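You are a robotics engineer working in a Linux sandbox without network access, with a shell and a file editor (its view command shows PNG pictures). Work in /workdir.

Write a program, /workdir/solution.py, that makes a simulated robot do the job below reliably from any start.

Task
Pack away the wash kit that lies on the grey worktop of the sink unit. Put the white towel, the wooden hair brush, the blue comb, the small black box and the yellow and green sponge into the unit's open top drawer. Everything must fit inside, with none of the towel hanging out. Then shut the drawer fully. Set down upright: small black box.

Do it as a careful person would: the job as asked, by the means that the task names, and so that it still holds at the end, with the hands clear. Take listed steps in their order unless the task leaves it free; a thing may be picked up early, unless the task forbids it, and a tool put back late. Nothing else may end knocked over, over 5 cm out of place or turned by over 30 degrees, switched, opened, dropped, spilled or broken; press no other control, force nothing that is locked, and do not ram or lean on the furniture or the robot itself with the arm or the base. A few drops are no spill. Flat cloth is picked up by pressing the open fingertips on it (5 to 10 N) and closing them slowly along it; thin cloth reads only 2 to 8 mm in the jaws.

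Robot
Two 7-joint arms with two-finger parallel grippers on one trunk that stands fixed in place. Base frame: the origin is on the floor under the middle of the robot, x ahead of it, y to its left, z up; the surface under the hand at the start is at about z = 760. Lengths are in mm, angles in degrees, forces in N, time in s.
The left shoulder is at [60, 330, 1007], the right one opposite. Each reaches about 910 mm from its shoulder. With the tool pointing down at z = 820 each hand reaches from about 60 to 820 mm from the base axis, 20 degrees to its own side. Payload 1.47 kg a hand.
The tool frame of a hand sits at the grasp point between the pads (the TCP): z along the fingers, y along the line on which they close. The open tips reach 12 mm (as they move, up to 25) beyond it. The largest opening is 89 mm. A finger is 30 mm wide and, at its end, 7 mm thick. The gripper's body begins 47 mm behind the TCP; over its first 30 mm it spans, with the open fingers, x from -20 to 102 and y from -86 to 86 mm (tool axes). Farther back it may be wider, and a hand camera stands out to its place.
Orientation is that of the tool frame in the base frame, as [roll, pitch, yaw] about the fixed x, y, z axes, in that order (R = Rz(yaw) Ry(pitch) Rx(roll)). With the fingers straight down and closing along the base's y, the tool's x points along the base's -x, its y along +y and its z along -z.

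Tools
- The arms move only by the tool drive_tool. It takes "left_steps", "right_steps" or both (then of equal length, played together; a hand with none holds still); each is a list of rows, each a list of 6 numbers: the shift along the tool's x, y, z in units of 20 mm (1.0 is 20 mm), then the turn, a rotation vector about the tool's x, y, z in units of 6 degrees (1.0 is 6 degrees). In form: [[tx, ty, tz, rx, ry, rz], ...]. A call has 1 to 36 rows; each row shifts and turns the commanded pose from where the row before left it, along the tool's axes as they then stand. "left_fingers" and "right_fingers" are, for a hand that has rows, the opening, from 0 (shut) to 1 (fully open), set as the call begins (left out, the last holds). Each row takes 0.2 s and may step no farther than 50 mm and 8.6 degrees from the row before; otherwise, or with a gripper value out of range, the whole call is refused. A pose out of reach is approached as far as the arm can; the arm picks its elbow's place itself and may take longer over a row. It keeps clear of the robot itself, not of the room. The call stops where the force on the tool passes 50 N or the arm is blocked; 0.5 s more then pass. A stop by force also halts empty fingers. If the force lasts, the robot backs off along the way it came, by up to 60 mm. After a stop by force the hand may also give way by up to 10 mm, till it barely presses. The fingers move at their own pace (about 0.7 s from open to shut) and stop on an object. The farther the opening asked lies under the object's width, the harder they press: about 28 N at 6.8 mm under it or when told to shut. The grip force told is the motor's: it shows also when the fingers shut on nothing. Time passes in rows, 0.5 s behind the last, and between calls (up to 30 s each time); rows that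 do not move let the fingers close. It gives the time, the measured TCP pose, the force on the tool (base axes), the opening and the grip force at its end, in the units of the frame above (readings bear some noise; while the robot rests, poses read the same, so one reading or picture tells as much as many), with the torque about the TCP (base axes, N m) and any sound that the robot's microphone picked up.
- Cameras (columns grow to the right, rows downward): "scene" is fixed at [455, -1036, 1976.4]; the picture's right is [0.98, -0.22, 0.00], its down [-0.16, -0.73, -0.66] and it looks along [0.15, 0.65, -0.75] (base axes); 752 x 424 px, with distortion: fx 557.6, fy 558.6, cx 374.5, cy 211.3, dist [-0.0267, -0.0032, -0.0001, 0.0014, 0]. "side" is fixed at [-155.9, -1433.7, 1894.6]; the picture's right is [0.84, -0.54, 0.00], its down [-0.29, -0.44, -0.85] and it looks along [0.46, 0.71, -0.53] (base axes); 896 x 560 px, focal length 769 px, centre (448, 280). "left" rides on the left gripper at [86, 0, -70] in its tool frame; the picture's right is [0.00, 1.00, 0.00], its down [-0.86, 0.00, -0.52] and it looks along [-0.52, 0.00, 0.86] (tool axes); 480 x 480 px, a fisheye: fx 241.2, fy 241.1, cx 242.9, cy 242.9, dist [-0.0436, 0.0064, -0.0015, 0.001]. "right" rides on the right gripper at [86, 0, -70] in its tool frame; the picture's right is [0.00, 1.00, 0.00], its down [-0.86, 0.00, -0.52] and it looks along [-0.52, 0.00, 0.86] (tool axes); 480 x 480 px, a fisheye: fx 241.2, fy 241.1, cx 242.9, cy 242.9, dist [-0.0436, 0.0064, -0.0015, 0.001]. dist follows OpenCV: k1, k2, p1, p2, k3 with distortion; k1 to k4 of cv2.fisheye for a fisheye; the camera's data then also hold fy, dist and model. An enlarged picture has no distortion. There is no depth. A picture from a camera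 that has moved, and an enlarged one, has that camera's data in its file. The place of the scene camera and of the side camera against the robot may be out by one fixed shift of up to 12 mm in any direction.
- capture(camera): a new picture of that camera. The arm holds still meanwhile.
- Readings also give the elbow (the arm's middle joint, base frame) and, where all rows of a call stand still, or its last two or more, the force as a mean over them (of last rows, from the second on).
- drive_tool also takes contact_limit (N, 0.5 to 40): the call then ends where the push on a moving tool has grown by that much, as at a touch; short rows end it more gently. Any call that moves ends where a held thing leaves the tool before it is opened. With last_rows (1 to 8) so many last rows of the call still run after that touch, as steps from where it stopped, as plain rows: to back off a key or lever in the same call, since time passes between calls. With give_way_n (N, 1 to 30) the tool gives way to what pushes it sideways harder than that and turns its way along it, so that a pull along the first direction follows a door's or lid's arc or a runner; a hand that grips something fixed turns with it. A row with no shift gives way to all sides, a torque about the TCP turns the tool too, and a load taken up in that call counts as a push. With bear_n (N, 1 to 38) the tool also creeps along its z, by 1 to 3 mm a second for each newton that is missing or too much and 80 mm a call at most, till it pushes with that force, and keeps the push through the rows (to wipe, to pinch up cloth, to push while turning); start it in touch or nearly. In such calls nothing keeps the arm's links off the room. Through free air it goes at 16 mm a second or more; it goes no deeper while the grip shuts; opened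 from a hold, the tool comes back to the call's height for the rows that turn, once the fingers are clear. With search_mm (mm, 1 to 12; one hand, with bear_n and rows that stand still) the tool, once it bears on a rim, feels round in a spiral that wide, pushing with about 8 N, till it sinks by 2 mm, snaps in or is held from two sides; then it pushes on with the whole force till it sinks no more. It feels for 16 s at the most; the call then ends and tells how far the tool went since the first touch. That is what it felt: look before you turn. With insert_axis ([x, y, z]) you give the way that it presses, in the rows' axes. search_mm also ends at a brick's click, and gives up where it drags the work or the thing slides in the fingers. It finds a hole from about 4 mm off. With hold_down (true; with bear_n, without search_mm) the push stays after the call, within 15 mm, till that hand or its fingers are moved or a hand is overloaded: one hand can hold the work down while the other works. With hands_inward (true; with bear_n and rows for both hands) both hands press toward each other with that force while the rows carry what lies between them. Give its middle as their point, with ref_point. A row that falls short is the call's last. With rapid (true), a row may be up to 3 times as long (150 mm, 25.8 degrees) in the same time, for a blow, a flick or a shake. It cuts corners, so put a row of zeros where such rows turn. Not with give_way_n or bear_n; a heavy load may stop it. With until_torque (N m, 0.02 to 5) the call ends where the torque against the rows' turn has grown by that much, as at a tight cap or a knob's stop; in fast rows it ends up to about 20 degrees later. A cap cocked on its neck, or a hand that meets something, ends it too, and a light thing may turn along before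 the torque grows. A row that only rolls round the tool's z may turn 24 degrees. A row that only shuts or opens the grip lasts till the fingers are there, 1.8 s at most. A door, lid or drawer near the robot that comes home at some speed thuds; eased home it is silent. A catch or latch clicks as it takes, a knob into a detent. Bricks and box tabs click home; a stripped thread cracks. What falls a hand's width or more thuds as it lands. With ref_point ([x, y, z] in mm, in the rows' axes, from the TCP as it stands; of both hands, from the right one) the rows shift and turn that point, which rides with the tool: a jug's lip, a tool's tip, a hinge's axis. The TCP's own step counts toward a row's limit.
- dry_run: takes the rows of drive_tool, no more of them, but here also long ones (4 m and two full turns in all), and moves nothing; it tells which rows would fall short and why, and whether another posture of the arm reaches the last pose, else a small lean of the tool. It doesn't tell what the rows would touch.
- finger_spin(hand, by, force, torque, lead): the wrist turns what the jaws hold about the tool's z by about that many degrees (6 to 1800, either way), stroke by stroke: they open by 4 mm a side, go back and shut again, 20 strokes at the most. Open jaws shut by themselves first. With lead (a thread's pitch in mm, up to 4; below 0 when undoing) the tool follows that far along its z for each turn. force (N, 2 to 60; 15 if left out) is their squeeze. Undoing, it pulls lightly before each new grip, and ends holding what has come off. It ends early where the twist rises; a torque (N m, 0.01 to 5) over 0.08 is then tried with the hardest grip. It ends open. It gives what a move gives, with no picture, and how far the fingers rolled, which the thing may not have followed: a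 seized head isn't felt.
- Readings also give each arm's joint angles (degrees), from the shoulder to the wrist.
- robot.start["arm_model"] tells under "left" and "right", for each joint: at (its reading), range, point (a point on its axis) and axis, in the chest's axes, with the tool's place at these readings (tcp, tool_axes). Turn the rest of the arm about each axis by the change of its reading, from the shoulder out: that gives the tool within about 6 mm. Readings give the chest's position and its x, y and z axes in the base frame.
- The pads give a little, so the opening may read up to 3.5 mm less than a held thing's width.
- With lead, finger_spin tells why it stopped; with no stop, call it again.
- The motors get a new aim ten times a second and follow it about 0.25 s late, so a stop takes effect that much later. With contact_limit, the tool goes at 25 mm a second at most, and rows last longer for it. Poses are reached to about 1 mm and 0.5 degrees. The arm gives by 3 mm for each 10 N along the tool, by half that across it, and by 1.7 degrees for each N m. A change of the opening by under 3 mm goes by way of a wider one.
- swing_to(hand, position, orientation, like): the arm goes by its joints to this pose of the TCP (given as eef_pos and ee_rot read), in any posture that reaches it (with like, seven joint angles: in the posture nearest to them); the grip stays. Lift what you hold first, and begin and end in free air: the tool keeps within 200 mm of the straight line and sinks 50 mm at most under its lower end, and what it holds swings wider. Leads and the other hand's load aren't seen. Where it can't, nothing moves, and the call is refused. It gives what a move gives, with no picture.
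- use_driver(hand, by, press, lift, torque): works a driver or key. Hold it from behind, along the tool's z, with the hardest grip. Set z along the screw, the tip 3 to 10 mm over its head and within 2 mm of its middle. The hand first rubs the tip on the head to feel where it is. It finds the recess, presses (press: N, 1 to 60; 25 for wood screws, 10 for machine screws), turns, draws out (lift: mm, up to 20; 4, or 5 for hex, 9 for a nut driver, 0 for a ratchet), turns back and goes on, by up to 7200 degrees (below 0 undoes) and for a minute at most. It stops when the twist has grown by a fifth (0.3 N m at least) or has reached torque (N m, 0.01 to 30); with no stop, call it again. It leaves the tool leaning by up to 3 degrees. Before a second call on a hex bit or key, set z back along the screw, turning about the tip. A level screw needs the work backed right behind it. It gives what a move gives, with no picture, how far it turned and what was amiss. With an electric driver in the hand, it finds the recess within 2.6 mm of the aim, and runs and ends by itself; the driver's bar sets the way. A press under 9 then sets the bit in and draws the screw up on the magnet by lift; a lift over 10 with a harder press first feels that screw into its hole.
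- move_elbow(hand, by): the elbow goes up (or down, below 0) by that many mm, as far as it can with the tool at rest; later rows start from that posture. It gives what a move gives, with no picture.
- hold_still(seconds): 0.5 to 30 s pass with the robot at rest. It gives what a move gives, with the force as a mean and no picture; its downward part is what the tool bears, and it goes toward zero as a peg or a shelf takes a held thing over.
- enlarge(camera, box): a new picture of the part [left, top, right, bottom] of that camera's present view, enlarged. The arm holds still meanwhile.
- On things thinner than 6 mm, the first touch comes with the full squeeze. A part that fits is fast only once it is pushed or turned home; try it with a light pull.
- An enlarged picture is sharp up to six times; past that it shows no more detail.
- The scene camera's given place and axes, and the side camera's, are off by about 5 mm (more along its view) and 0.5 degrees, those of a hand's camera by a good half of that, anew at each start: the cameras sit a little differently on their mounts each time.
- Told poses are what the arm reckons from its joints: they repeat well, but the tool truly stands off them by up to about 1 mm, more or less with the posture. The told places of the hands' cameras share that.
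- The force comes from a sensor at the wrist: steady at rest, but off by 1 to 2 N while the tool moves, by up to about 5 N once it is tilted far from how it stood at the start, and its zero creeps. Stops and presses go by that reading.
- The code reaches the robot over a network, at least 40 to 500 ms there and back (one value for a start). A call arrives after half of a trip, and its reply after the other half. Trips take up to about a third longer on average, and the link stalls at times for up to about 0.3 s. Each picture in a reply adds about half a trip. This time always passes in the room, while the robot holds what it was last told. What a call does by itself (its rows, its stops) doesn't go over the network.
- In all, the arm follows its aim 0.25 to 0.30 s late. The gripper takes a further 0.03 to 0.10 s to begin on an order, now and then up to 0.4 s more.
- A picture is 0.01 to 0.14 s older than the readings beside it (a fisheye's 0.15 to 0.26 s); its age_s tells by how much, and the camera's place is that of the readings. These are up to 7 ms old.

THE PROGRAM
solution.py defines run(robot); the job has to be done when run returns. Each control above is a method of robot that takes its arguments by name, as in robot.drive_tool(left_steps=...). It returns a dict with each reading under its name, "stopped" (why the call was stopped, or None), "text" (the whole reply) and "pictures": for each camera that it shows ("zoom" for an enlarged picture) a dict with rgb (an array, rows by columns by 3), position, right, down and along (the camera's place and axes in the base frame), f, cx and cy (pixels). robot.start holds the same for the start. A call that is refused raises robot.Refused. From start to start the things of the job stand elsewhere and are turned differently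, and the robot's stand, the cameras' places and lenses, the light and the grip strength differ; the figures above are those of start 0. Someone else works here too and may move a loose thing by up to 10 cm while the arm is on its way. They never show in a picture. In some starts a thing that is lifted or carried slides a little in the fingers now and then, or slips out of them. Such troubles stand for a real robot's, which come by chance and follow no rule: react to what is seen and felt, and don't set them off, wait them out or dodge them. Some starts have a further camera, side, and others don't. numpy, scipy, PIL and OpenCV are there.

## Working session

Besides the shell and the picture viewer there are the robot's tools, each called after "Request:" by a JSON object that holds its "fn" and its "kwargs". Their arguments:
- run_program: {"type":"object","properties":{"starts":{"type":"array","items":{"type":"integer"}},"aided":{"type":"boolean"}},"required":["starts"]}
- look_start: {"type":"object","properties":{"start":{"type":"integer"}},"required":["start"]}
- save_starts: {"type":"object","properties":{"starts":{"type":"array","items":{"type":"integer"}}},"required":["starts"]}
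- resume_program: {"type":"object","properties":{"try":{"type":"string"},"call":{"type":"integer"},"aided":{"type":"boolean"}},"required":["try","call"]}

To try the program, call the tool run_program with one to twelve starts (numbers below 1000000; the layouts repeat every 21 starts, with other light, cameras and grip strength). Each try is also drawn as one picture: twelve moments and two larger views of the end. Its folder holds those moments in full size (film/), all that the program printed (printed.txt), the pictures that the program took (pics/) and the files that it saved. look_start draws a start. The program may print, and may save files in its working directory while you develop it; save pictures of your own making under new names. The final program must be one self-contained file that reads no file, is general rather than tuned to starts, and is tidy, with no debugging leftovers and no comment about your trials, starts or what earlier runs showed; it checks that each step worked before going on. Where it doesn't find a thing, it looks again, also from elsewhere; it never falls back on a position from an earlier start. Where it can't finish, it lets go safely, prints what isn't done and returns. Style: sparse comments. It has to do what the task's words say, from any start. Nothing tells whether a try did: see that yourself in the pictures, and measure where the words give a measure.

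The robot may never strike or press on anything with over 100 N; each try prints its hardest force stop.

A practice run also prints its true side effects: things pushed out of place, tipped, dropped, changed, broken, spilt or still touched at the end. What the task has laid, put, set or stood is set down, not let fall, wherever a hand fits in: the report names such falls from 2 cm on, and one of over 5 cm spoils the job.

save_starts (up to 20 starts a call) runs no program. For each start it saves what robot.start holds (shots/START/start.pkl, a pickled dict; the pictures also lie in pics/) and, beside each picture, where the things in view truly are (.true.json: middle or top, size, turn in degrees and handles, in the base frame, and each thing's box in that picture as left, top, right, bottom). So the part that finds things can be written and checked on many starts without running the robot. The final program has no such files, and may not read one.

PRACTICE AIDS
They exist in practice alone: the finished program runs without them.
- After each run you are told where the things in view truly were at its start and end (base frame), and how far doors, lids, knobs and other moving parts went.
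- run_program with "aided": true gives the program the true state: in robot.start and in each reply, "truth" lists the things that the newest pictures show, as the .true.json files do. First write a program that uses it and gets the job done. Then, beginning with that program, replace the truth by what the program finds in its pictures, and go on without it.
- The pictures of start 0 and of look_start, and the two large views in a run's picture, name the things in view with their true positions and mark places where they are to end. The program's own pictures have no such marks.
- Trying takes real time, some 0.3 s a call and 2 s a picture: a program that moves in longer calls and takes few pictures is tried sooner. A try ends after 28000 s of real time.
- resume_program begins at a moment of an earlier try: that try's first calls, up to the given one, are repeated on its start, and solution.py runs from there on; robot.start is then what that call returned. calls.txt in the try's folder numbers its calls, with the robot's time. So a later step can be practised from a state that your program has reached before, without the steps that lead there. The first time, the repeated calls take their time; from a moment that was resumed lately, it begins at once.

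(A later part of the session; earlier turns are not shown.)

```bash
cd /workdir && cat src/10_models.py src/40_things.py src/45_cloth.py
```

```text
"""Pack the wash kit into the open top drawer of the sink unit and shut the drawer.

Work is done in the unit's frame: the origin lies on the floor under the worktop's front
edge, in line with the drawer's middle; u points into the unit, v to its left, z up.
A pose is (u, v, z, yaw, tilt, roll): the camera side of the hand faces `yaw`, and `tilt`
swings the fingers from straight down toward that side.
"""
import contextlib
import functools
import heapq
import itertools
from dataclasses import dataclass, field, replace

import cv2
import numpy as np
from scipy import fft, ndimage
from scipy.optimize import least_squares, minimize
from scipy.spatial import cKDTree
from scipy.spatial.transform import Rotation

# The sink unit. Along u, the drawer's parts are given for the shut drawer.
TOP, TOP_UNDER, TOP_RIGHT, TOP_LEFT, TOP_BACK = 910.0, 872.0, -219.0, 1100.0, 635.0
SINK_RIM, SINK_BOWL = (91.0, 363.0), (128.5, 398.0, 497.0, 865.0)
FLOOR, WALL_TOP, WALL_IN, WALL_OUT = 760.0, 835.0, 155.0, 168.0
PANEL_OUT, PANEL_IN, PANEL_TOP, PANEL_HALF = 41.4, 59.5, 866.0, 198.5
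INNER_FRONT, INNER_BACK = 72.0, 558.0
BAR_U, BAR_Z, BAR_HALF, BAR_RADIUS = 4.4, 796.0, 98.0, 6.0
JUG_HEIGHT, JUG_FOOT, JUG_RIM, JUG_HANDLE = 145.0, 47.0, 60.0, 53.0

SHOULDER = {"left": (60.0, 330.0, 1007.0), "right": (60.0, -330.0, 1007.0)}
UPPER_ARM, FOREARM, WRIST_BACK, WRIST_ASIDE = 298.0, 351.0, 247.0, 76.0
REACH_MIN, REACH_MAX = 215.0, 638.0
OPEN = 88.8


def tip_reach(width):
    """How far the fingertips stand beyond the TCP at this opening."""
    return float(np.interp(width, [0, 14, 27, 40, 53, 71, OPEN], [25.2, 25.5, 25.2, 24.3, 22.5, 18.5, 12.4]))


def wrap(angle, period=360.0):
    return (angle + period / 2) % period - period / 2


def heading(angle):
    return np.array([np.cos(np.radians(angle)), np.sin(np.radians(angle))])


def bearing(vector):
    vector = np.asarray(vector)
    return np.degrees(np.arctan2(vector[..., 1], vector[..., 0]))


def turn_z(angle):
    c, s = heading(angle)
    return np.array([[c, -s, 0], [s, c, 0], [0, 0, 1.0]])


def corners(low, high):
    return np.array(list(itertools.product(*zip(low, high))), float)


def tool_axes(poses):
    yaw, tilt, roll = np.moveaxis(np.asarray(poses, float)[..., 3:6], -1, 0)
    return Rotation.from_euler("ZYX", np.stack([yaw, -tilt, roll + 180], -1), degrees=True).as_matrix()


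def raised(pose, by):
    return np.asarray(pose, float) + [0, 0, by, 0, 0, 0]


class Trouble(Exception):
    """A step did not go as planned."""


SIZES = {"brush": (92.0, 49.0, 37.0), "comb": (175.0, 40.0, 4.0), "box": (34.0, 30.0, 40.0), "sponge": (90.0, 60.0, 32.0)}
ROUNDING = {"brush": 21.0, "comb": 2.0, "box": 1.0, "sponge": 8.0}
BRISTLES, HANDLE_LENGTH, HANDLE_WIDTH = 15.0, 92.0, 16.0


@dataclass
class Thing:
    """A rigid thing. For the brush, place and size are its head's, and the handle points against `yaw`."""
    name: str
    place: np.ndarray
    yaw: float
    base: float
    size: tuple
    error: float = 0.0

    @property
    def in_drawer(self):
        return bool(self.base < TOP - 30)

    @property
    def upright(self):
        return self.size[2] == SIZES[self.name][2]

    @property
    def stowed(self):
        return self.in_drawer and (self.upright or self.name != "box")

    @property
    def overhangs(self):
        """Whether one end juts out over the drawer, far enough for the fingers."""
        along, across = np.abs(heading(self.yaw))
        return not self.in_drawer and abs(self.place[1]) < WALL_IN - 15 and self.place[0] + 24 + 40 * across < 72 * along

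    def moved(self, place, yaw, base):
        return Thing(self.name, np.array(place, float), yaw, base, self.size)

    def world(self, points):
        return points @ turn_z(self.yaw).T + [*self.place, self.base]

    def blocks(self):
        half = np.array(self.size) / 2
        blocks = [((0, 0, half[2]), half, min(ROUNDING[self.name], half[1]))]
        if self.name == "brush":
            blocks.append(((-half[0] - HANDLE_LENGTH / 2, 0, half[2]), (HANDLE_LENGTH / 2, HANDLE_WIDTH / 2, half[2]), 0))
        return [(*self.world(np.array(centre)), *half, self.yaw, radius) for centre, half, radius in blocks]

    def rim(self, z, inset=0.0):
        """Points round the main part at this height, in the thing's own axes."""
        radius = min(ROUNDING[self.name], self.size[1] / 2)
        arcs = [(np.array(self.size[:2]) / 2 - radius) * np.sign(heading(q + 45)) + (radius - inset) * heading(q + a)
                for q in (0, 90, 180, 270) for a in (0, 22, 45, 68, 90)]
        return np.c_[arcs, np.full(len(arcs), z)]

    def coloured_part(self):
        if self.name == "brush":
            return np.vstack([self.rim(BRISTLES + 2), self.rim(self.size[2] - 6), self.rim(self.size[2], 6)])
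        return np.vstack([self.rim(0), self.rim(self.size[2])])

    def footprint(self):
        """Points that cover the thing as seen from above, in its own axes."""
        half = np.array(self.size[:2]) / 2
        points = plane_grid(*[np.linspace(-h, h, int(h / 11) + 2) for h in half], 0).reshape(-1, 3)
        if self.name == "brush":
            handle = plane_grid(-half[0] - np.linspace(15, HANDLE_LENGTH, 5), [-HANDLE_WIDTH / 2, HANDLE_WIDTH / 2], 0)
            points = np.vstack([points, handle.reshape(-1, 3)])
        return points


class Colours:
    """White-balanced colour ratios of a picture, and the pixels that look at the worktop or into the drawer."""

    def __init__(self, view, unit):
        self.view, self.unit = view, unit
        rgb = np.log(cv2.GaussianBlur(view.rgb, (0, 0), 0.7) + 6)
        self.bright = rgb.mean(2)
        self.rays = view.rays(np.stack(np.indices(view.log.shape)[::-1], -1))
        top, rim = view.on_plane(self.rays, TOP + 15), view.on_plane(self.rays, WALL_TOP)
        self.on_top = (top[..., 0] > -25) & (top[..., 0] < TOP_BACK) & (top[..., 1] > TOP_RIGHT - 25) & (top[..., 1] < 470)
        inside = (rim[..., 0] > INNER_FRONT - unit.pull - 25) & (top[..., 0] < 0) & (np.abs(rim[..., 1]) < WALL_OUT + 15)
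        self.area = (self.on_top | inside) & view.clear
        grey = self.area & (self.bright > np.log(45))
        rgb -= np.median((rgb - self.bright[..., None])[grey], 0) if grey.any() else 0
        self.red, self.green, self.blue = np.moveaxis(rgb, -1, 0)
        self.tint = rgb.max(2) - rgb.min(2)

    def grain(self, fine, coarse, span):
        """How rough the picture is round each pixel; single edges hardly count."""
        detail = np.abs(ndimage.gaussian_filter(self.view.log, fine) - ndimage.gaussian_filter(self.view.log, coarse))
        return cv2.medianBlur(np.uint8((detail * 4000).clip(0, 255)), span) / 4000

    def mask(self, name):
        red, green, blue = self.red, self.green, self.blue
        if name == "comb":
            mask = (blue - red > 0.24) & (blue - green > 0.1)
        elif name == "brush":
            mask = (red - green > 0.22) & (red - blue > 0.36)
        elif name == "sponge":
            mask = (green - blue > 0.2) & (green - red > 0.2) | (green - blue > 0.4) & (red - green < 0.27)
        else:
            level = cv2.resize(np.uint8(np.exp(self.bright).clip(0, 255)), None, fx=0.25, fy=0.25)
            span = 2 * int(self.view.focal[0] / 14) + 1
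            level = cv2.morphologyEx(cv2.medianBlur(level, 3), cv2.MORPH_CLOSE, np.ones((span, span), np.uint8))
            level = cv2.resize(cv2.blur(level, (5, 5)), self.view.size)
            mask = (np.exp(self.bright) < 0.55 * level) & (self.tint < 0.35)
        mask = np.uint8(mask & self.area & (self.bright > np.log(14) if name != "box" else True))
        if name == "box":
            return cv2.morphologyEx(mask, cv2.MORPH_OPEN, np.ones((3, 3), np.uint8))
        mask = cv2.morphologyEx(mask, cv2.MORPH_CLOSE, np.ones((5, 5), np.uint8))
        return cv2.morphologyEx(mask, cv2.MORPH_OPEN, np.ones((3, 3), np.uint8))

    def covered(self, thing, grow):
        mask = np.zeros(self.bright.shape, np.uint8)
        for u, v, z, *half, yaw, _ in thing.blocks():
            half = np.array(half) + grow
            points = plane_grid(np.linspace(-1, 1, 5), [-1, 1], 0).reshape(-1, 3)
            points = np.vstack([points + [0, 0, 1], points - [0, 0, 1]]) * half @ turn_z(yaw).T + [u, v, z]
            cv2.fillConvexPoly(mask, cv2.convexHull(np.int32(self.view.project(points).clip(-9e3, 9e3))), 1)
        return mask > 0

    def confirms(self, thing):
        """Whether the thing still shows where it is expected."""
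        if thing.name == "box":
            seen = self._match_box(thing.world(np.array([0, 0, 20])) - self.view.origin, [thing.size])
            if seen and seen.error < 5:
                return np.linalg.norm(seen.place - thing.place) < 9
        half = np.array(thing.size[:2]) / 2 - 7
        pixels = self.view.project(thing.world(plane_grid(*[np.linspace(-h, h, 9) for h in half], thing.size[2])))
        shown = self.view.shows(pixels)
        return shown.sum() < 10 or self.view.sample(self.mask(thing.name), pixels)[shown].mean() > 0.6

    def find(self, name, known):
        """The best fit of the thing's shape to a blob of its colour, or None."""
        mask = self.mask(name)
        if name == "box":
            for other in known.keys() - {"box"}:
                mask[self.covered(known[other], 1)] = 0
        contours = cv2.findContours(mask, cv2.RETR_EXTERNAL, cv2.CHAIN_APPROX_NONE)[0]
        outlines = [c[:, 0] for c in sorted(contours, key=cv2.contourArea)[-8:] if len(c) > 12]
        if name == "box":
            blobs = [self.rays[outline[:, 1], outline[:, 0]] for outline in outlines]
            ways = [rays.mean(0) for rays in blobs if 12 < self._spread(rays) < 55]
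            ways += [known["box"].world(np.array([0, 0, 20])) - self.view.origin] if "box" in known else []
            others = [part for other in known.keys() - {"box"} for part in known[other].blocks()]
            fits = [fit for way in ways if (fit := self._match_box(way, resting_shapes(name)))
                    and (fit.error < 3 or gaps(fit.world(np.array([[0, 0, 2.0]])), others)[0] > 10)]
        else:
            cut = cv2.dilate(np.uint8(~self.area), np.ones((5, 5), np.uint8), borderValue=1) > 0
            fits = [self._fit(name, outline, cut) for outline in outlines]
        return min((fit for fit in fits if fit and fit.error < 6), key=lambda fit: fit.error, default=None)

    def _spread(self, rays):
        return np.linalg.norm(rays - rays.mean(0), axis=1).max() * np.linalg.norm(self._facing(rays.mean(0), 20)[2] - self.view.origin)

    def _facing(self, way, height):
        """The surface that this line of sight meets, the point at that height over it, and two axes across the line."""
        ahead = way / np.linalg.norm(way)
        base = TOP if self.view.on_plane(ahead, TOP + height)[0] > -12 else FLOOR
        side = np.cross(ahead, self.view.axes[1])
        side /= np.linalg.norm(side)
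        return ahead, base, self.view.on_plane(ahead, base + height), np.array([side, np.cross(ahead, side)])

    def _match_box(self, way, shapes, cell=0.8, half=75):
        """Lay the box's outline on the sharp steps round this line of sight."""
        view = self.view
        ahead, base, middle, plane = self._facing(way, 20)
        distance = np.linalg.norm(middle - view.origin)
        pixel = distance / view.focal[0]
        pixels = view.project(middle + plane_grid(*[np.arange(-half, half + 1) * cell] * 2, 0)[..., :2] @ plane)
        if ahead[2] > -0.4 or not view.shows(pixels[half, half][None])[0]:
            return None
        light = view.sample(ndimage.gaussian_filter(view.log, max(0.4 * cell / pixel, 0.4)), pixels)
        slope = np.stack([ndimage.gaussian_filter(light, max(0.4 * pixel / cell, 0.7), order=k) for k in ((1, 0), (0, 1))], -1)
        shown = np.float32(view.shows(pixels))
        slope *= shown[..., None] / np.hypot(np.linalg.norm(slope, axis=-1), 0.06 * cell / max(pixel, cell))[..., None]

        def outline(shape, u, v, yaw):
            rays = corners(np.multiply(shape, (-0.5, -0.5, 0)), np.multiply(shape, (0.5, 0.5, 1))) @ turn_z(yaw).T + [u, v, base] - view.origin
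            hull = cv2.convexHull(np.float32(rays @ plane.T / (rays @ ahead)[:, None] * distance / cell + half))[:, 0]
            sides = np.roll(hull, -1, 0) - hull
            points = hull + sides * np.linspace(0.04, 0.96, 24)[:, None, None]
            normals = np.broadcast_to(sides[:, ::-1] * [1, -1] / (24 * np.linalg.norm(sides, axis=1).sum()), points.shape)
            return points.reshape(-1, 2), normals.reshape(-1, 2)

        def misfit(p, shape):
            points, normals = outline(shape, *p)
            match = sum(ndimage.map_coordinates(slope[..., k], points.T, order=1) @ normals[:, k] for k in (0, 1))
            share = ndimage.map_coordinates(shown, points.T, order=1) @ np.linalg.norm(normals, axis=1)
            return 1 - match / (0.25 + 0.75 * share)

        fits = []
        for shape in shapes:
            starts = []
            for yaw in range(0, 180, 6):
                points, normals = outline(shape, *middle[:2], yaw)
                stencil = np.zeros((2 * half - 59, 2 * half - 59, 2), np.float32)
                np.add.at(stencil, tuple(np.round(points - 30).astype(int).clip(0, len(stencil) - 1).T), normals)
                _, score, _, (col, row) = cv2.minMaxLoc(cv2.matchTemplate(np.float32(slope), stencil, cv2.TM_CCORR))
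                place = view.on_plane(middle + (np.array([row, col]) - 30) * cell @ plane - view.origin, middle[2])
                starts.append((score, *place[:2], yaw))
            for _, *start in sorted(starts)[-3:]:
                simplex = np.vstack([start, start + np.diag([1.0, 1.0, 3.0])])
                fit = minimize(misfit, start, (shape,), "Nelder-Mead", options={"initial_simplex": simplex, "xatol": 0.1, "fatol": 1e-3})
                error = 0.6 * pixel + 10 * fit.fun + (0.4 + 0.6 * pixel) * (shape != SIZES["box"])
                fits.append(Thing("box", fit.x[:2], fit.x[2], base, shape, error))
        best = min(fits, key=lambda fit: fit.error)
        self.dbg = [round(float(min(f.error for f in fits if f.size == sh)), 1) for sh in shapes]  #dbg
        points = outline(best.size, *best.place, best.yaw)[0]
        inner, outer = ((points.mean(0) + (points - points.mean(0)) * k).T for k in (0.75, 1.4))
        around = ndimage.map_coordinates(light, outer, order=1)[ndimage.map_coordinates(shown, outer, order=1) > 0.9]
        dark = len(around) and np.percentile(around, 30) - np.percentile(ndimage.map_coordinates(light, inner, order=1), 15) > 0.3
        body = view.project(best.world(plane_grid([-8, 0, 8], [-8, 0, 8], best.size[2])))
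        colour = np.median(view.sample(self.blue - self.red, body))
        self.dbg.append(round(float(colour), 2))  #dbg
        return best if dark and abs(colour) < 0.18 and self._rests(best, base) else None

    def _rests(self, thing, base):
        return self.unit.support((min(thing.place[0], -1) if base == FLOOR else thing.place[0], thing.place[1])) == base

    def _fit(self, name, outline, cut):
        view, size = self.view, SIZES[name]
        rays = self.rays[outline[:, 1], outline[:, 0]]
        is_cut = cut[outline[:, 1], outline[:, 0]]
        ahead, base, middle, plane = self._facing(rays.mean(0), size[2] / 2)
        distance = np.linalg.norm(middle - view.origin)
        ways = np.array([heading(a) for a in range(0, 360, 10)])

        def flat(vectors):
            return vectors @ plane.T / (vectors @ ahead)[:, None] * distance

        seen = flat(rays)
        area = cv2.contourArea(np.float32(seen))
        usual = size[0] * size[1] * -ahead[2] + size[2] * np.sqrt(size[0] * size[1] * (1 - ahead[2] ** 2))
        if not 0.25 * usual < area < 1.9 * usual or ahead[2] > -0.4:
            return None
        extent = seen @ ways.T
        open_ended = ((extent > extent.max(0) - 1.0) & is_cut[:, None]).mean(0) > 0.3 * (extent > extent.max(0) - 1.0).mean(0)
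        extent = extent.max(0)
        (_, _, angle), best = cv2.minAreaRect(np.float32(view.on_plane(rays, middle[2])[:, :2])), None
        pixel = distance / view.focal[0]
        for shape in resting_shapes(name):
            thing = Thing(name, middle[:2], 0.0, base, shape)
            points = thing.coloured_part()

            def misses(p):
                world = points @ turn_z(p[2]).T + [p[0], p[1], base + p[4]]
                miss = (flat(world - view.origin) @ ways.T).max(0) + p[3] - extent
                return np.r_[np.where(open_ended, np.minimum(miss, 0), miss), p[3] / pixel, p[4] / (0.2 if base == TOP else 4),
                             (p[:2] - middle[:2]) / 200]

            for yaw in (angle, angle + 90):
                fit = least_squares(misses, [*middle[:2], yaw, 0, 0], loss="soft_l1", max_nfev=25)
                error = np.sqrt(np.mean(fit.fun[:len(ways)] ** 2)) + 0.6 * pixel + 4 * open_ended.mean()
                error += 0.15 * (shape[2] != size[2]) + 0.3 * abs(fit.x[3])
                if best is None or error < best.error:
                    best = Thing(name, fit.x[:2], fit.x[2], base + max(fit.x[4], 0), shape, error)
        if not self._rests(best, base):
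            return None
        if name == "brush":
            self._aim_handle(best)
        return best

    def _aim_handle(self, brush):
        """Turn the brush so that its dark handle lies behind the head."""
        along = -brush.size[0] / 2 - np.linspace(10, HANDLE_LENGTH - 8, 14)
        strips = plane_grid(along, [-17, -3, 0, 3, 17], brush.size[2] - 8)
        scores = {}
        for yaw in brush.yaw + np.r_[np.arange(-14, 15), np.arange(166, 195)]:
            pixels = self.view.project(brush.moved(brush.place, yaw, brush.base).world(strips))
            light = self.view.sample(self.bright, pixels)
            dark = (light[:, [0, 4]].mean(1) - light[:, 1:4].mean(1)) * self.view.shows(pixels).all(1)
            scores[yaw] = dark.clip(-0.3, 1.2).mean()
        yaw = max(scores, key=scores.get)
        if scores[yaw] > 0.15:
            brush.yaw = yaw
        else:
            brush.error += 2.5


def resting_shapes(name):
    a, b, c = SIZES[name]
    return {"box": [(a, b, c), (c, a, b), (c, b, a)], "sponge": [(a, b, c), (a, c, b)]}.get(name, [(a, b, c)])


def find_jug(scenes):
    """The clear jug shows as a faint green cone against the worktop and the wall."""
    grid = plane_grid(np.arange(60, TOP_BACK - 45, 8.0), np.arange(TOP_RIGHT + 50, 400, 8.0), TOP)
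    total = np.zeros(grid.shape[:2])
    for scene in scenes:
        view = scene.view
        green = cv2.GaussianBlur(scene.green - scene.red, (0, 0), 1.2)
        usable = view.clear & (scene.tint < 0.16) & (scene.bright > np.log(45))
        usable = ndimage.binary_erosion(usable, iterations=3)
        towards = view.origin - grid
        for height, angle in [(h, a) for h in (10, 35, 60, 85, 110, 135) for a in (-90, 90)] + [(0, a) for a in (-45, 0, 45)]:
            way = np.radians(bearing(towards) + angle)
            way = np.stack([np.cos(way), np.sin(way), 0 * way], -1)
            radius = np.interp(height, [0, JUG_HEIGHT], [JUG_FOOT, JUG_RIM])
            inner, outer = (view.project(grid + [0, 0, height] + way * (radius + d)) for d in (-13, 13))
            step = (view.sample(green, inner) - view.sample(green, outer)).clip(-0.05, 0.05)
            total += step * (view.sample(usable, inner) > 0.99) * (view.sample(usable, outer) > 0.99) / 15
    total = ndimage.gaussian_filter(total, 1)
    best = np.unravel_index(np.argmax(total), total.shape)
    return grid[best][:2], total[best]


def largest_part(mask):
    labels, count = ndimage.label(mask)
    return labels == 1 + np.argmax(np.bincount(labels.ravel())[1:]) if count else mask


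def towel_on_worktop(scene, strict=0.72, cell=3.0):
    """Points of the worktop that the towel covers: a patch that is bright once soft shadows and sheen are taken out."""
    view = scene.view
    grid = plane_grid(np.arange(8, TOP_BACK - 25, cell), np.arange(TOP_RIGHT + 5, SINK_RIM[1] - 5, cell), TOP + 3)
    pixels = view.project(grid)
    shown = view.shows(pixels)
    if shown.mean() < 0.1:
        return np.zeros((0, 2))
    nearest = ndimage.distance_transform_edt(~shown, return_distances=False, return_indices=True)
    light = ndimage.median_filter(view.sample(scene.bright, pixels)[tuple(nearest)], 5)
    slopes = [np.diff(light, axis=k, append=np.take(light, [-1], k)) for k in (0, 1)]
    steep = np.hypot(*[ndimage.gaussian_filter(s, 1.0) for s in slopes])
    sharp = ndimage.binary_dilation(steep > 0.025)
    source = sum(np.diff(s * sharp, axis=k, prepend=0) for k, s in enumerate(slopes))
    waves = [2 * np.cos(np.pi * np.arange(n) / n) - 2 for n in light.shape]
    albedo = fft.idctn(fft.dctn(source) / (waves[0][:, None] + waves[1] - 1e-5))
    albedo -= np.percentile(albedo[shown], 30)
    bright = ndimage.binary_opening(shown & (albedo > 0.15) & (view.sample(scene.tint, pixels) < 0.15), iterations=2)
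    if not bright.any():
        return np.zeros((0, 2))
    bright = ndimage.binary_closing(bright & (albedo > strict * np.percentile(albedo[bright], 60)), iterations=2)
    patch = largest_part(ndimage.binary_opening(ndimage.binary_fill_holes(bright), iterations=3))
    border = patch & ndimage.binary_dilation(~patch) & ndimage.binary_erosion(shown, iterations=3)
    edged = ndimage.binary_dilation(steep > 0.03, iterations=2)
    log("towel patch", patch.sum() * 9 / 1000, border.any() and edged[border].mean() * 100)  #dbg
    real = patch.sum() * cell ** 2 > 2500 and border.any() and edged[border].mean() > 0.62
    return grid[patch & real][:, :2]


def towel_in_drawer(scene, empty, cell=3.0):
    """Points of the drawer's floor that the towel covers, and whether it lies over the rim.

    The towel is warmer in tint and rougher than the empty drawer was.
    """
    unit = scene.unit
    front = INNER_FRONT - unit.pull
    layers = [(s.view, s.unit.pull, ndimage.gaussian_filter(s.red - s.blue, 2.0), np.log(s.grain(0.7, 1.6, 11) + 0.001),
               ndimage.gaussian_filter(s.bright, 1.5)) for s in (scene, empty)]

    def change(points):
        values, shown = [], True
        for view, pull, *maps in layers:
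            pixels = view.project(points + [unit.pull - pull, 0, 0])
            shown = shown & view.shows(pixels) & ~hidden(view.origin, points, unit.worktop() + unit.drawer())
            values.append(np.array([view.sample(layer, pixels) for layer in maps]))
        return *(values[0] - values[1]), shown

    grid = plane_grid(np.arange(front + 4, 60, cell), np.arange(-WALL_IN + 4, WALL_IN - 3, cell), FLOOR + 2)
    warmer, rougher, _, shown = change(grid)
    if shown.mean() < 0.2:
        raise Trouble("the drawer is hidden")
    cast = np.percentile(warmer[shown], 25)
    patch = ndimage.binary_opening(shown & ((warmer - cast) / 0.03 + rougher.clip(0, 1) / 1.5 > 0.75), iterations=2)
    patch = largest_part(ndimage.binary_fill_holes(patch))
    if patch.sum() * cell ** 2 < 600:
        return np.zeros((0, 2)), False
    heap = grid[patch][:, :2]
    wall, us, vs = (WALL_IN + WALL_OUT) / 2, np.arange(front, -12, cell), np.arange(-WALL_IN, WALL_IN, cell)
    rims = [plane_grid(us, [side * wall], WALL_TOP + 2).reshape(-1, 3) for side in (-1, 1)]
    rims.append(plane_grid([(PANEL_OUT + PANEL_IN) / 2 - unit.pull], vs, PANEL_TOP + 2).reshape(-1, 3))
    over = False
    for rim in rims:
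        warmer, _, lighter, shown = change(rim)
        near = cKDTree(heap).query(rim[:, :2])[0] < 55
        over |= ndimage.binary_opening(near & shown & ((warmer - cast > 0.02) | (lighter < -0.45)), np.ones(4)).any()
        log("rim", np.percentile((warmer - cast)[shown], [10, 50, 90, 100]) * 1000 if shown.any() else None, shown.any() and lighter[shown].min() * 100, near.sum())  #dbg
    return heap, over
```

```bash
cd /workdir && cat src/20_camera.py src/30_unit.py; cat dev/t_plan.py dev/t_plan2.py dev/ed.py build.py; ls dev runs
```

```text
class View:
    """A picture with its camera, placed in the base frame or, by `placed`, in the unit's."""

    def __init__(self, picture, hand=None, width=OPEN):
        self.rgb = np.asarray(picture["rgb"])[..., :3].astype(np.float32)
        self.origin = np.array(picture["position"], float)
        self.axes = np.array([picture["right"], picture["down"], picture["along"]], float)
        self.focal = np.array([picture["f"], picture.get("fy", picture["f"])], float)
        self.centre = np.array([picture["cx"], picture["cy"]], float)
        self.model = picture.get("model")
        self.dist = np.array(picture.get("dist", np.zeros(5)), float)
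        self.hand = hand
        self.size = self.rgb.shape[1::-1]
        self.log = np.log(self.rgb.mean(2) + 10)
        self.clear = np.ones(self.log.shape, bool)
        if self.model == "fisheye":
            rows, cols = np.indices(self.log.shape)
            self.clear = np.hypot(cols - self.centre[0], rows - self.centre[1]) < 1.04 * self.focal[0]
        if hand:
            self.clear &= ~self._own_hand(width)

    def _own_hand(self, width):
        tool = np.array([[0, 1, 0], [-0.857, 0, -0.516], [-0.516, 0, 0.857]]).T @ self.axes
        tip, half = tip_reach(width), width / 2
        parts = [corners((-30, -54, -100), (30, 54, -44))]
        for side in (-1, 1):
            parts.append(corners((-17, side * (half - 1), tip - 43), (17, side * (half + 14), tip + 1)))
            parts.append(np.vstack([corners((-16, side * (half - 1), tip - 52), (16, side * (half + 15), tip - 36)),
                                    corners((-16, side * 5, -70), (16, side * (half * 0.8 + 54), -44))]))
        mask = np.zeros(self.log.shape, np.uint8)
        steps = np.linspace(0, 1, 5)[:, None, None, None]
        for part in parts:
            points = (part[:, None] * steps + part[None] * (1 - steps)).reshape(-1, 3)
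            points = self.origin + (points - [86, 0, -70]) @ tool
            points = points[(points - self.origin) @ self.axes[2] > 3]
            cv2.fillConvexPoly(mask, cv2.convexHull(np.int32(self.project(points).clip(-9e3, 9e3))), 1)
        grow = 2 * int(self.focal[0] / 45) + 1
        return cv2.dilate(mask, np.ones((grow, grow), np.uint8)) > 0

    def placed(self, unit):
        view = object.__new__(View)
        view.__dict__.update(self.__dict__)
        origin, axes = self.origin, self.axes
        if self.hand:
            error = unit.mounts[self.hand]
            origin = origin + error[:3] @ axes
            axes = Rotation.from_rotvec(error[3:], degrees=True).as_matrix() @ axes
        view.origin, view.axes = unit.point(origin), axes @ turn_z(unit.yaw)
        return view

    def project(self, points):
        x, y, z = np.moveaxis((np.asarray(points, float) - self.origin) @ self.axes.T, -1, 0)
        k = self.dist
        if self.model == "fisheye":
            r = np.hypot(x, y) + 1e-9
            angle = np.arctan2(r, z)
            t = np.minimum(angle, 1.5) ** 2
            gain = angle * (1 + t * (k[0] + t * (k[1] + t * (k[2] + t * k[3])))) / r
            a, b = x * gain, y * gain
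        else:
            a, b = x / np.maximum(z, 1e-3), y / np.maximum(z, 1e-3)
            t = np.minimum(a * a + b * b, 2.0)
            gain = 1 + t * (k[0] + t * (k[1] + t * k[4]))
            a, b = (a * gain + 2 * k[2] * a * b + k[3] * (t + 2 * np.minimum(a * a, 2)),
                    b * gain + 2 * k[3] * a * b + k[2] * (t + 2 * np.minimum(b * b, 2)))
        return np.stack([a, b], -1) * self.focal + self.centre

    def rays(self, pixels):
        pixels = np.asarray(pixels, float)
        flat = ((pixels - self.centre) / self.focal).reshape(-1, 1, 2)
        if self.model == "fisheye":
            flat = cv2.fisheye.undistortPoints(flat, np.eye(3), self.dist[:4])
        elif self.model:
            flat = cv2.undistortPoints(flat, np.eye(3), self.dist)
        rays = np.c_[flat.reshape(-1, 2), np.ones(len(flat))] @ self.axes
        return (rays / np.linalg.norm(rays, axis=1)[:, None]).reshape(pixels.shape[:-1] + (3,))

    def on_plane(self, rays, z):
        return self.origin + rays * ((z - self.origin[2]) / np.minimum(rays[..., 2:], -1e-3))

    def sample(self, image, pixels):
        at = [pixels[..., 1].clip(-9, 9e3), pixels[..., 0].clip(-9, 9e3)]
        return ndimage.map_coordinates(np.asarray(image, np.float32), at, order=1)

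    def shows(self, pixels):
        return self.sample(self.clear, pixels) > 0.99


def plane_grid(us, vs, z):
    u, v = np.meshgrid(us, vs, indexing="ij")
    return np.stack([u, v, np.full(u.shape, float(z))], -1)


def hidden(origin, points, boxes):
    """Whether any of the boxes (low, high) lies between the origin and each point."""
    way = points - origin
    way = np.where(np.abs(way) < 1e-6, 1e-6, way)
    result = np.zeros(points.shape[:-1], bool)
    for low, high in boxes:
        a, b = (np.add(low, 1) - origin) / way, (np.add(high, -1) - origin) / way
        enter, leave = np.minimum(a, b).max(-1), np.maximum(a, b).min(-1)
        result |= (enter < leave) & (enter < 1) & (leave > 0)
    return result


@dataclass
class Unit:
    """Where the sink unit stands, how far its drawer is out, and the hand cameras' mounting errors."""
    x: float
    y: float
    yaw: float
    pull: float
    mounts: dict = field(default_factory=lambda: {hand: np.zeros(6) for hand in SHOULDER})

    def point(self, base_point):
        return (np.asarray(base_point, float) - [self.x, self.y, 0]) @ turn_z(self.yaw)

    def worktop(self):
        return [((0, TOP_RIGHT, TOP_UNDER), (TOP_BACK, TOP_LEFT, TOP))]

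    def drawer(self):
        out = self.pull
        front, back = PANEL_IN - out, INNER_BACK - out
        return [((PANEL_OUT - out, -PANEL_HALF, 690), (front, PANEL_HALF, PANEL_TOP)),
                ((front, -WALL_OUT, 730), (INNER_FRONT - out, WALL_OUT, WALL_TOP)),
                ((front, WALL_IN, 730), (back, WALL_OUT, WALL_TOP)),
                ((front, -WALL_OUT, 730), (back, -WALL_IN, WALL_TOP)),
                ((BAR_U - BAR_RADIUS - out, -BAR_HALF, BAR_Z - BAR_RADIUS),
                 (BAR_U + BAR_RADIUS - out, BAR_HALF, BAR_Z + BAR_RADIUS))]

    def support(self, place):
        """The height of the surface under this place, or None over the sink or the room's floor."""
        u, v = place[:2]
        if 0 <= u <= TOP_BACK and TOP_RIGHT <= v <= TOP_LEFT:
            in_bowl = SINK_BOWL[0] < u < SINK_BOWL[2] and SINK_BOWL[1] < v < SINK_BOWL[3]
            return None if in_bowl else TOP
        return FLOOR if INNER_FRONT - self.pull < u < 0 and abs(v) < WALL_IN else None


def unit_edges(pull, spacing, from_front=False):
    """Points on the unit's edges: place, axis across the edge, side that is brighter (0: either), part of the drawer."""
    reach = max(INNER_FRONT + 25 - pull, -30)
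    lines = [((PANEL_OUT - pull, -190), (PANEL_OUT - pull, 190), PANEL_TOP, 1, 1),
             ((PANEL_IN - pull, -190), (PANEL_IN - pull, 190), PANEL_TOP, -1, 1),
             ((INNER_FRONT - pull, -140), (INNER_FRONT - pull, 140), WALL_TOP, -1, 1),
             ((0, TOP_RIGHT + 15), (0, 600), TOP_UNDER if from_front else TOP, 0, 0),
             ((15, TOP_RIGHT), (550, TOP_RIGHT), TOP, 0, 0),
             ((SINK_BOWL[0], 450), (SINK_BOWL[0], 800), TOP, -1, 0),
             ((175, SINK_BOWL[1]), (450, SINK_BOWL[1]), TOP, -1, 0)]
    for v, bright in ((-WALL_OUT, 1), (-WALL_IN, -1), (WALL_IN, 1), (WALL_OUT, -1)):
        lines.append(((min(INNER_FRONT + 15 - pull, reach - 60), v), (reach, v), WALL_TOP, bright, 0))
    rows = []
    for start, end, z, bright, moves in lines:
        count = int(np.hypot(*np.subtract(end, start)) / spacing) + 2
        rows += [(*p, z, int(start[1] == end[1]), bright, moves) for p in np.linspace(start, end, count)]
    rows = np.array(rows)
    return rows[:, :3], rows[:, 3].astype(int), rows[:, 4], rows[:, 5]


def unit_guesses(views, pull=350.0, cell=6.0, count=4):
    """The best matches of the unit's edges to the pictures, over all places in reach and all turns."""
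    half, border = int(1000 / cell), int(1000 / cell)
    axis = np.arange(-half - border, half + border + 1) * cell
    points, across, bright, _ = unit_edges(pull, 30)
    slopes = []
    for view in views:
        smooth, maps = ndimage.gaussian_filter(view.log, 0.6), {}
        for z in set(points[:, 2]):
            pixels = view.project(plane_grid(axis, axis, z))
            shown = ndimage.binary_erosion(view.shows(pixels), iterations=2)
            slope = np.array(np.gradient(ndimage.gaussian_filter(view.sample(smooth, pixels), 0.7))) * shown
            maps[z] = np.float32(slope / (np.hypot(*slope) + 0.03))
        slopes.append(maps)
    best, best_yaw = np.full((2 * half + 1,) * 2, -np.inf), np.zeros((2 * half + 1,) * 2)
    for yaw in np.arange(-180, 180, 2.0):
        turn = np.float32(turn_z(yaw))
        cells = np.round((points @ turn.T)[:, :2] / cell).astype(int) + border
        total = 0
        for view, maps in zip(views, slopes):
            score, cache = np.zeros(best.shape, np.float32), {}
            for (i, j), z, k, sign in zip(cells, points[:, 2], across, bright):
                if (z, k, sign) not in cache:
                    along = maps[z][0] * turn[0, k] + maps[z][1] * turn[1, k]
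                    cache[z, k, sign] = along * np.float32(sign) if sign else np.abs(along) * np.float32(0.6)
                score += cache[z, k, sign][i:i + 2 * half + 1, j:j + 2 * half + 1]
            slack = 3 if view.hand else 7
            total = total + cv2.dilate(score, np.ones((slack, slack), np.uint8))
        best_yaw[total > best] = yaw
        best = np.maximum(best, total)
    guesses = []
    for _ in range(count):
        i, j = np.unravel_index(np.argmax(best), best.shape)
        guesses.append(Unit((i - half) * cell, (j - half) * cell, best_yaw[i, j], pull))
        best[max(i - 4, 0):i + 5, max(j - 4, 0):j + 5] = -np.inf
    return guesses


def match_edges(view, unit, span):
    """Look across each edge of the unit for the sharpest step within `span` mm."""
    points, across, bright, moves = unit_edges(unit.pull, 14, view.origin[0] < 0)
    pixels = view.project(points)
    tangent = view.project(points + np.eye(3)[1 - across]) - pixels
    tangent /= np.linalg.norm(tangent, axis=1)[:, None] + 1e-9
    normal = tangent[:, ::-1] * [1, -1]
    scale = np.sum((view.project(points + np.eye(3)[across]) - pixels) * normal, 1)
    normal *= np.sign(scale)[:, None]
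    offsets = np.linspace(-1, 1, 25) * np.maximum(span * np.abs(scale), 1.5)[:, None]
    line = pixels[:, None] + offsets[..., None] * normal[:, None]
    smooth = ndimage.gaussian_filter(view.log, 0.6)
    step = sum(sign * view.sample(smooth, line + (sign * 0.7 * normal + shift * tangent)[:, None])
               for sign in (-1, 1) for shift in (-2, 0, 2)) / 3
    step = np.where(bright[:, None] == 0, np.abs(step), step * bright[:, None])
    peak = step.argmax(1)
    seen = view.shows(line).all(1) & ~hidden(view.origin, points, unit.worktop() + unit.drawer()[:4])
    seen &= np.abs(scale) > 0.12
    good = seen & (step.max(1) > 0.04) & (peak > 0) & (peak < 24)
    return points[good], moves[good], line[good, peak[good]], normal[good], int(seen.sum())


def fit_unit(views, unit, spans=(14, 8, 5, 4)):
    """Refine the unit on hand camera pictures; also gives the edge points that agree."""
    def unpack(p):
        return Unit(*p[:4], {"left": p[4:10], "right": p[10:16]})

    values = np.r_[unit.x, unit.y, unit.yaw, unit.pull, unit.mounts["left"], unit.mounts["right"]]
    prior = np.r_[values[:4], np.zeros(12)]
    spread = np.r_[100, 100, 20, 60, np.tile([1.5] * 3 + [0.2] * 3, 2)]
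    for span in spans:
        start = unpack(values.copy())
        matches = [match_edges(view.placed(start), start, span) for view in views]

        def misses(p):
            trial = unpack(p)
            return np.concatenate([np.sum((view.placed(trial).project(points - np.outer(moves, [trial.pull - start.pull, 0, 0]))
                                           - found) * normal, 1) for view, (points, moves, found, normal, _) in zip(views, matches)])

        for scale in (span / 4, span / 6, span / 9):
            weights = 1 / np.hypot(1, misses(values) / scale)
            values = least_squares(lambda p: np.r_[misses(p) * weights, (p - prior) / spread], values, x_scale=spread, max_nfev=3).x
    agree = int(np.sum(np.abs(misses(values)) < 0.8))
    return unpack(values.copy()), agree, agree / max(sum(m[4] for m in matches), 1)
from sol import *
import pickle,json,sys,time
from camlib import truth
from t_things import true_unit,true_thing,NAMES
J=json.load(open('jugs.json'))
class Fake:
    Refused=Exception
    def __init__(s,i): s.start=pickle.load(open(f'../shots/{i}/start.pkl','rb'))
    def dry_run(s,**k): return {'text':'ok'}
def setup(i):
    U=true_unit(i);T=truth(i); A=Arms(Fake(i)); A.set_unit(U); P=Planner(A); P.jug=np.array(J[str(i)][:2])
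    for n in NAMES:
        p,y=true_thing(T,n,U); P.things[n]=Thing(n,p,y,TOP,SIZES[n])
    return A,P
def f(p): return '('+' '.join('%.0f'%x for x in p)+')'
def pack(A,P,out):
    ok=True
    for n in NAMES:
        fetched=False
        for k in range(4):
            t=time.time(); m=next(P.moves(P.things[n],k<2),None)
            if not m: out.append(f'   {n} NO MOVE {f(P.things[n].place)} {P.things[n].yaw:.0f} {time.time()-t:.1f}s'); ok=False; break
            r=P.route(m.hand,m.hover,m.opening)
            out.append(f'   {n} {m.hand} {f(m.grasp[:5])} o{m.opening:.0f} s{A.stretch(m.hand,m.grasp)[0]:.0f} j{P.gap(m.hand,m.grasp,m.opening,P.jug_blocks())[0]:.0f} h{m.path[0][2]-m.grasp[2]:.0f} n{len(m.path)} d{m.depth:.0f} -> {f(m.path[-1][:5])} s{A.stretch(m.hand,m.path[-1])[0]:.0f} {"" if m.goal.in_drawer else "FETCH"} route {len(r) if r else "NONE"} {time.time()-t:.1f}s')
            P.things[n]=m.goal; A.aim[m.hand]=m.path[-2]+[0,0,60,0,0,0]; fetched=True
            if m.goal.in_drawer: break
    return ok
if __name__=='__main__':
  for i in map(int,sys.argv[1:]):
    A,P=setup(i); out=[]
    print(i,[ (h,len(P.route(h,P.park(h),OPEN) or [])) for h in P.hands],[f(next(P.viewpoints(P.hands[0],t,d,o),[])) for t,d,o in (((-130,0,780),390,0),((220,200,910),380,20),((280,-60,910),380,-20))])
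    A.aim[P.hands[0]]=next(P.viewpoints(P.hands[0],(-130,0,780),390))
    pack(A,P,out); print('\n'.join(out))
from t_plan import *
for i in map(int,sys.argv[1:]):
    A,P=setup(i); h=P.hands[0]; t=time.time()
    pts=plane_grid(np.arange(129,462,3.),np.arange(-200,-25,3.),0).reshape(-1,3)[:,:2]
    m=next(P.pinches(h,pts,TOP),None)
    print(i,h,'pinch',f(m.grasp) if m else None,[f(p) for p in m.path] if m else '', '%.1fs'%(time.time()-t))
    for pl in ((-160,0),(-200,90),(-240,-120)):
        r=P.tuck(h,pl,55); print('   tuck',(f(r[1][0]),f(r[1][-1])) if r else None,end='')
    print()
    for h in P.hands:
        t=time.time(); r=P.pushes(h); print('   push',h,len(r),[(f(p),round(s)) for p,s in r[:3]],'%.1fs'%(time.time()-t))
    A.unit.pull=100
    for h in P.hands:
        t=time.time(); r=P.pushes(h); print('   push2',h,len(r),[(f(p),round(s)) for p,s in r[:3]],'%.1fs'%(time.time()-t))
def sub(p, *pairs):
    import glob
    p=glob.glob('/workdir/src/'+p+'*')[0]; s=open(p).read()
    for a,b in pairs:
        if isinstance(a,tuple):
            i=s.index(a[0]); j=s.index(a[1],i) if a[1] else len(s); s=s[:i]+b+s[j:]
        else:
            assert s.count(a)==1, (s.count(a),a)
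            s=s.replace(a,b)
    open(p,'w').write(s)
import glob,sys
s=''.join(open(f).read() for f in sorted(glob.glob('/workdir/src/*.py')))
clean=''.join(l for l in s.splitlines(True) if not l.rstrip().endswith('#dbg'))
open('/workdir/dev/sol.py','w').write(s+'\ndef log(*a): pass\n')
if sys.argv[1:]==['final']: open('/workdir/solution.py','w').write(clean)
elif len(sys.argv)>1: open('/workdir/solution.py','w').write(s+open('/workdir/dev/debug.py').read()+''.join(open(f).read() for f in sys.argv[1:] if f!='-'))
dev:
L
base0.py
brush.py
camlib.py
debug.py
ed.py
fitdim.py
hand.py
jugpics.py
jugs.json
jugs.py
lay.py
ortho.py
runlib.py
sol.py
t_plan.py
t_plan2.py
t_things.py
t_unit.py
v1.py
v2.py
v3.py
v4.py
v5.py
v6.py
v7.py
x_light.py
x_short.py
x_survey.py
x_swing.py
x_trace.py

runs:
003_start0
004_start0
005_start0
006_start2
007_start0
007_start11
007_start13
007_start19
007_start3
007_start8
008_start0
008_start1
008_start3
009_start0
010_start0
011_start0
012_start11
012_start12
012_start13
012_start17
012_start19
012_start4
012_start5
012_start6
012_start8
013_start12
013_start17
013_start4
014_start4
015_start4
016_start0
016_start12
016_start4
017_start0
018_start0
```

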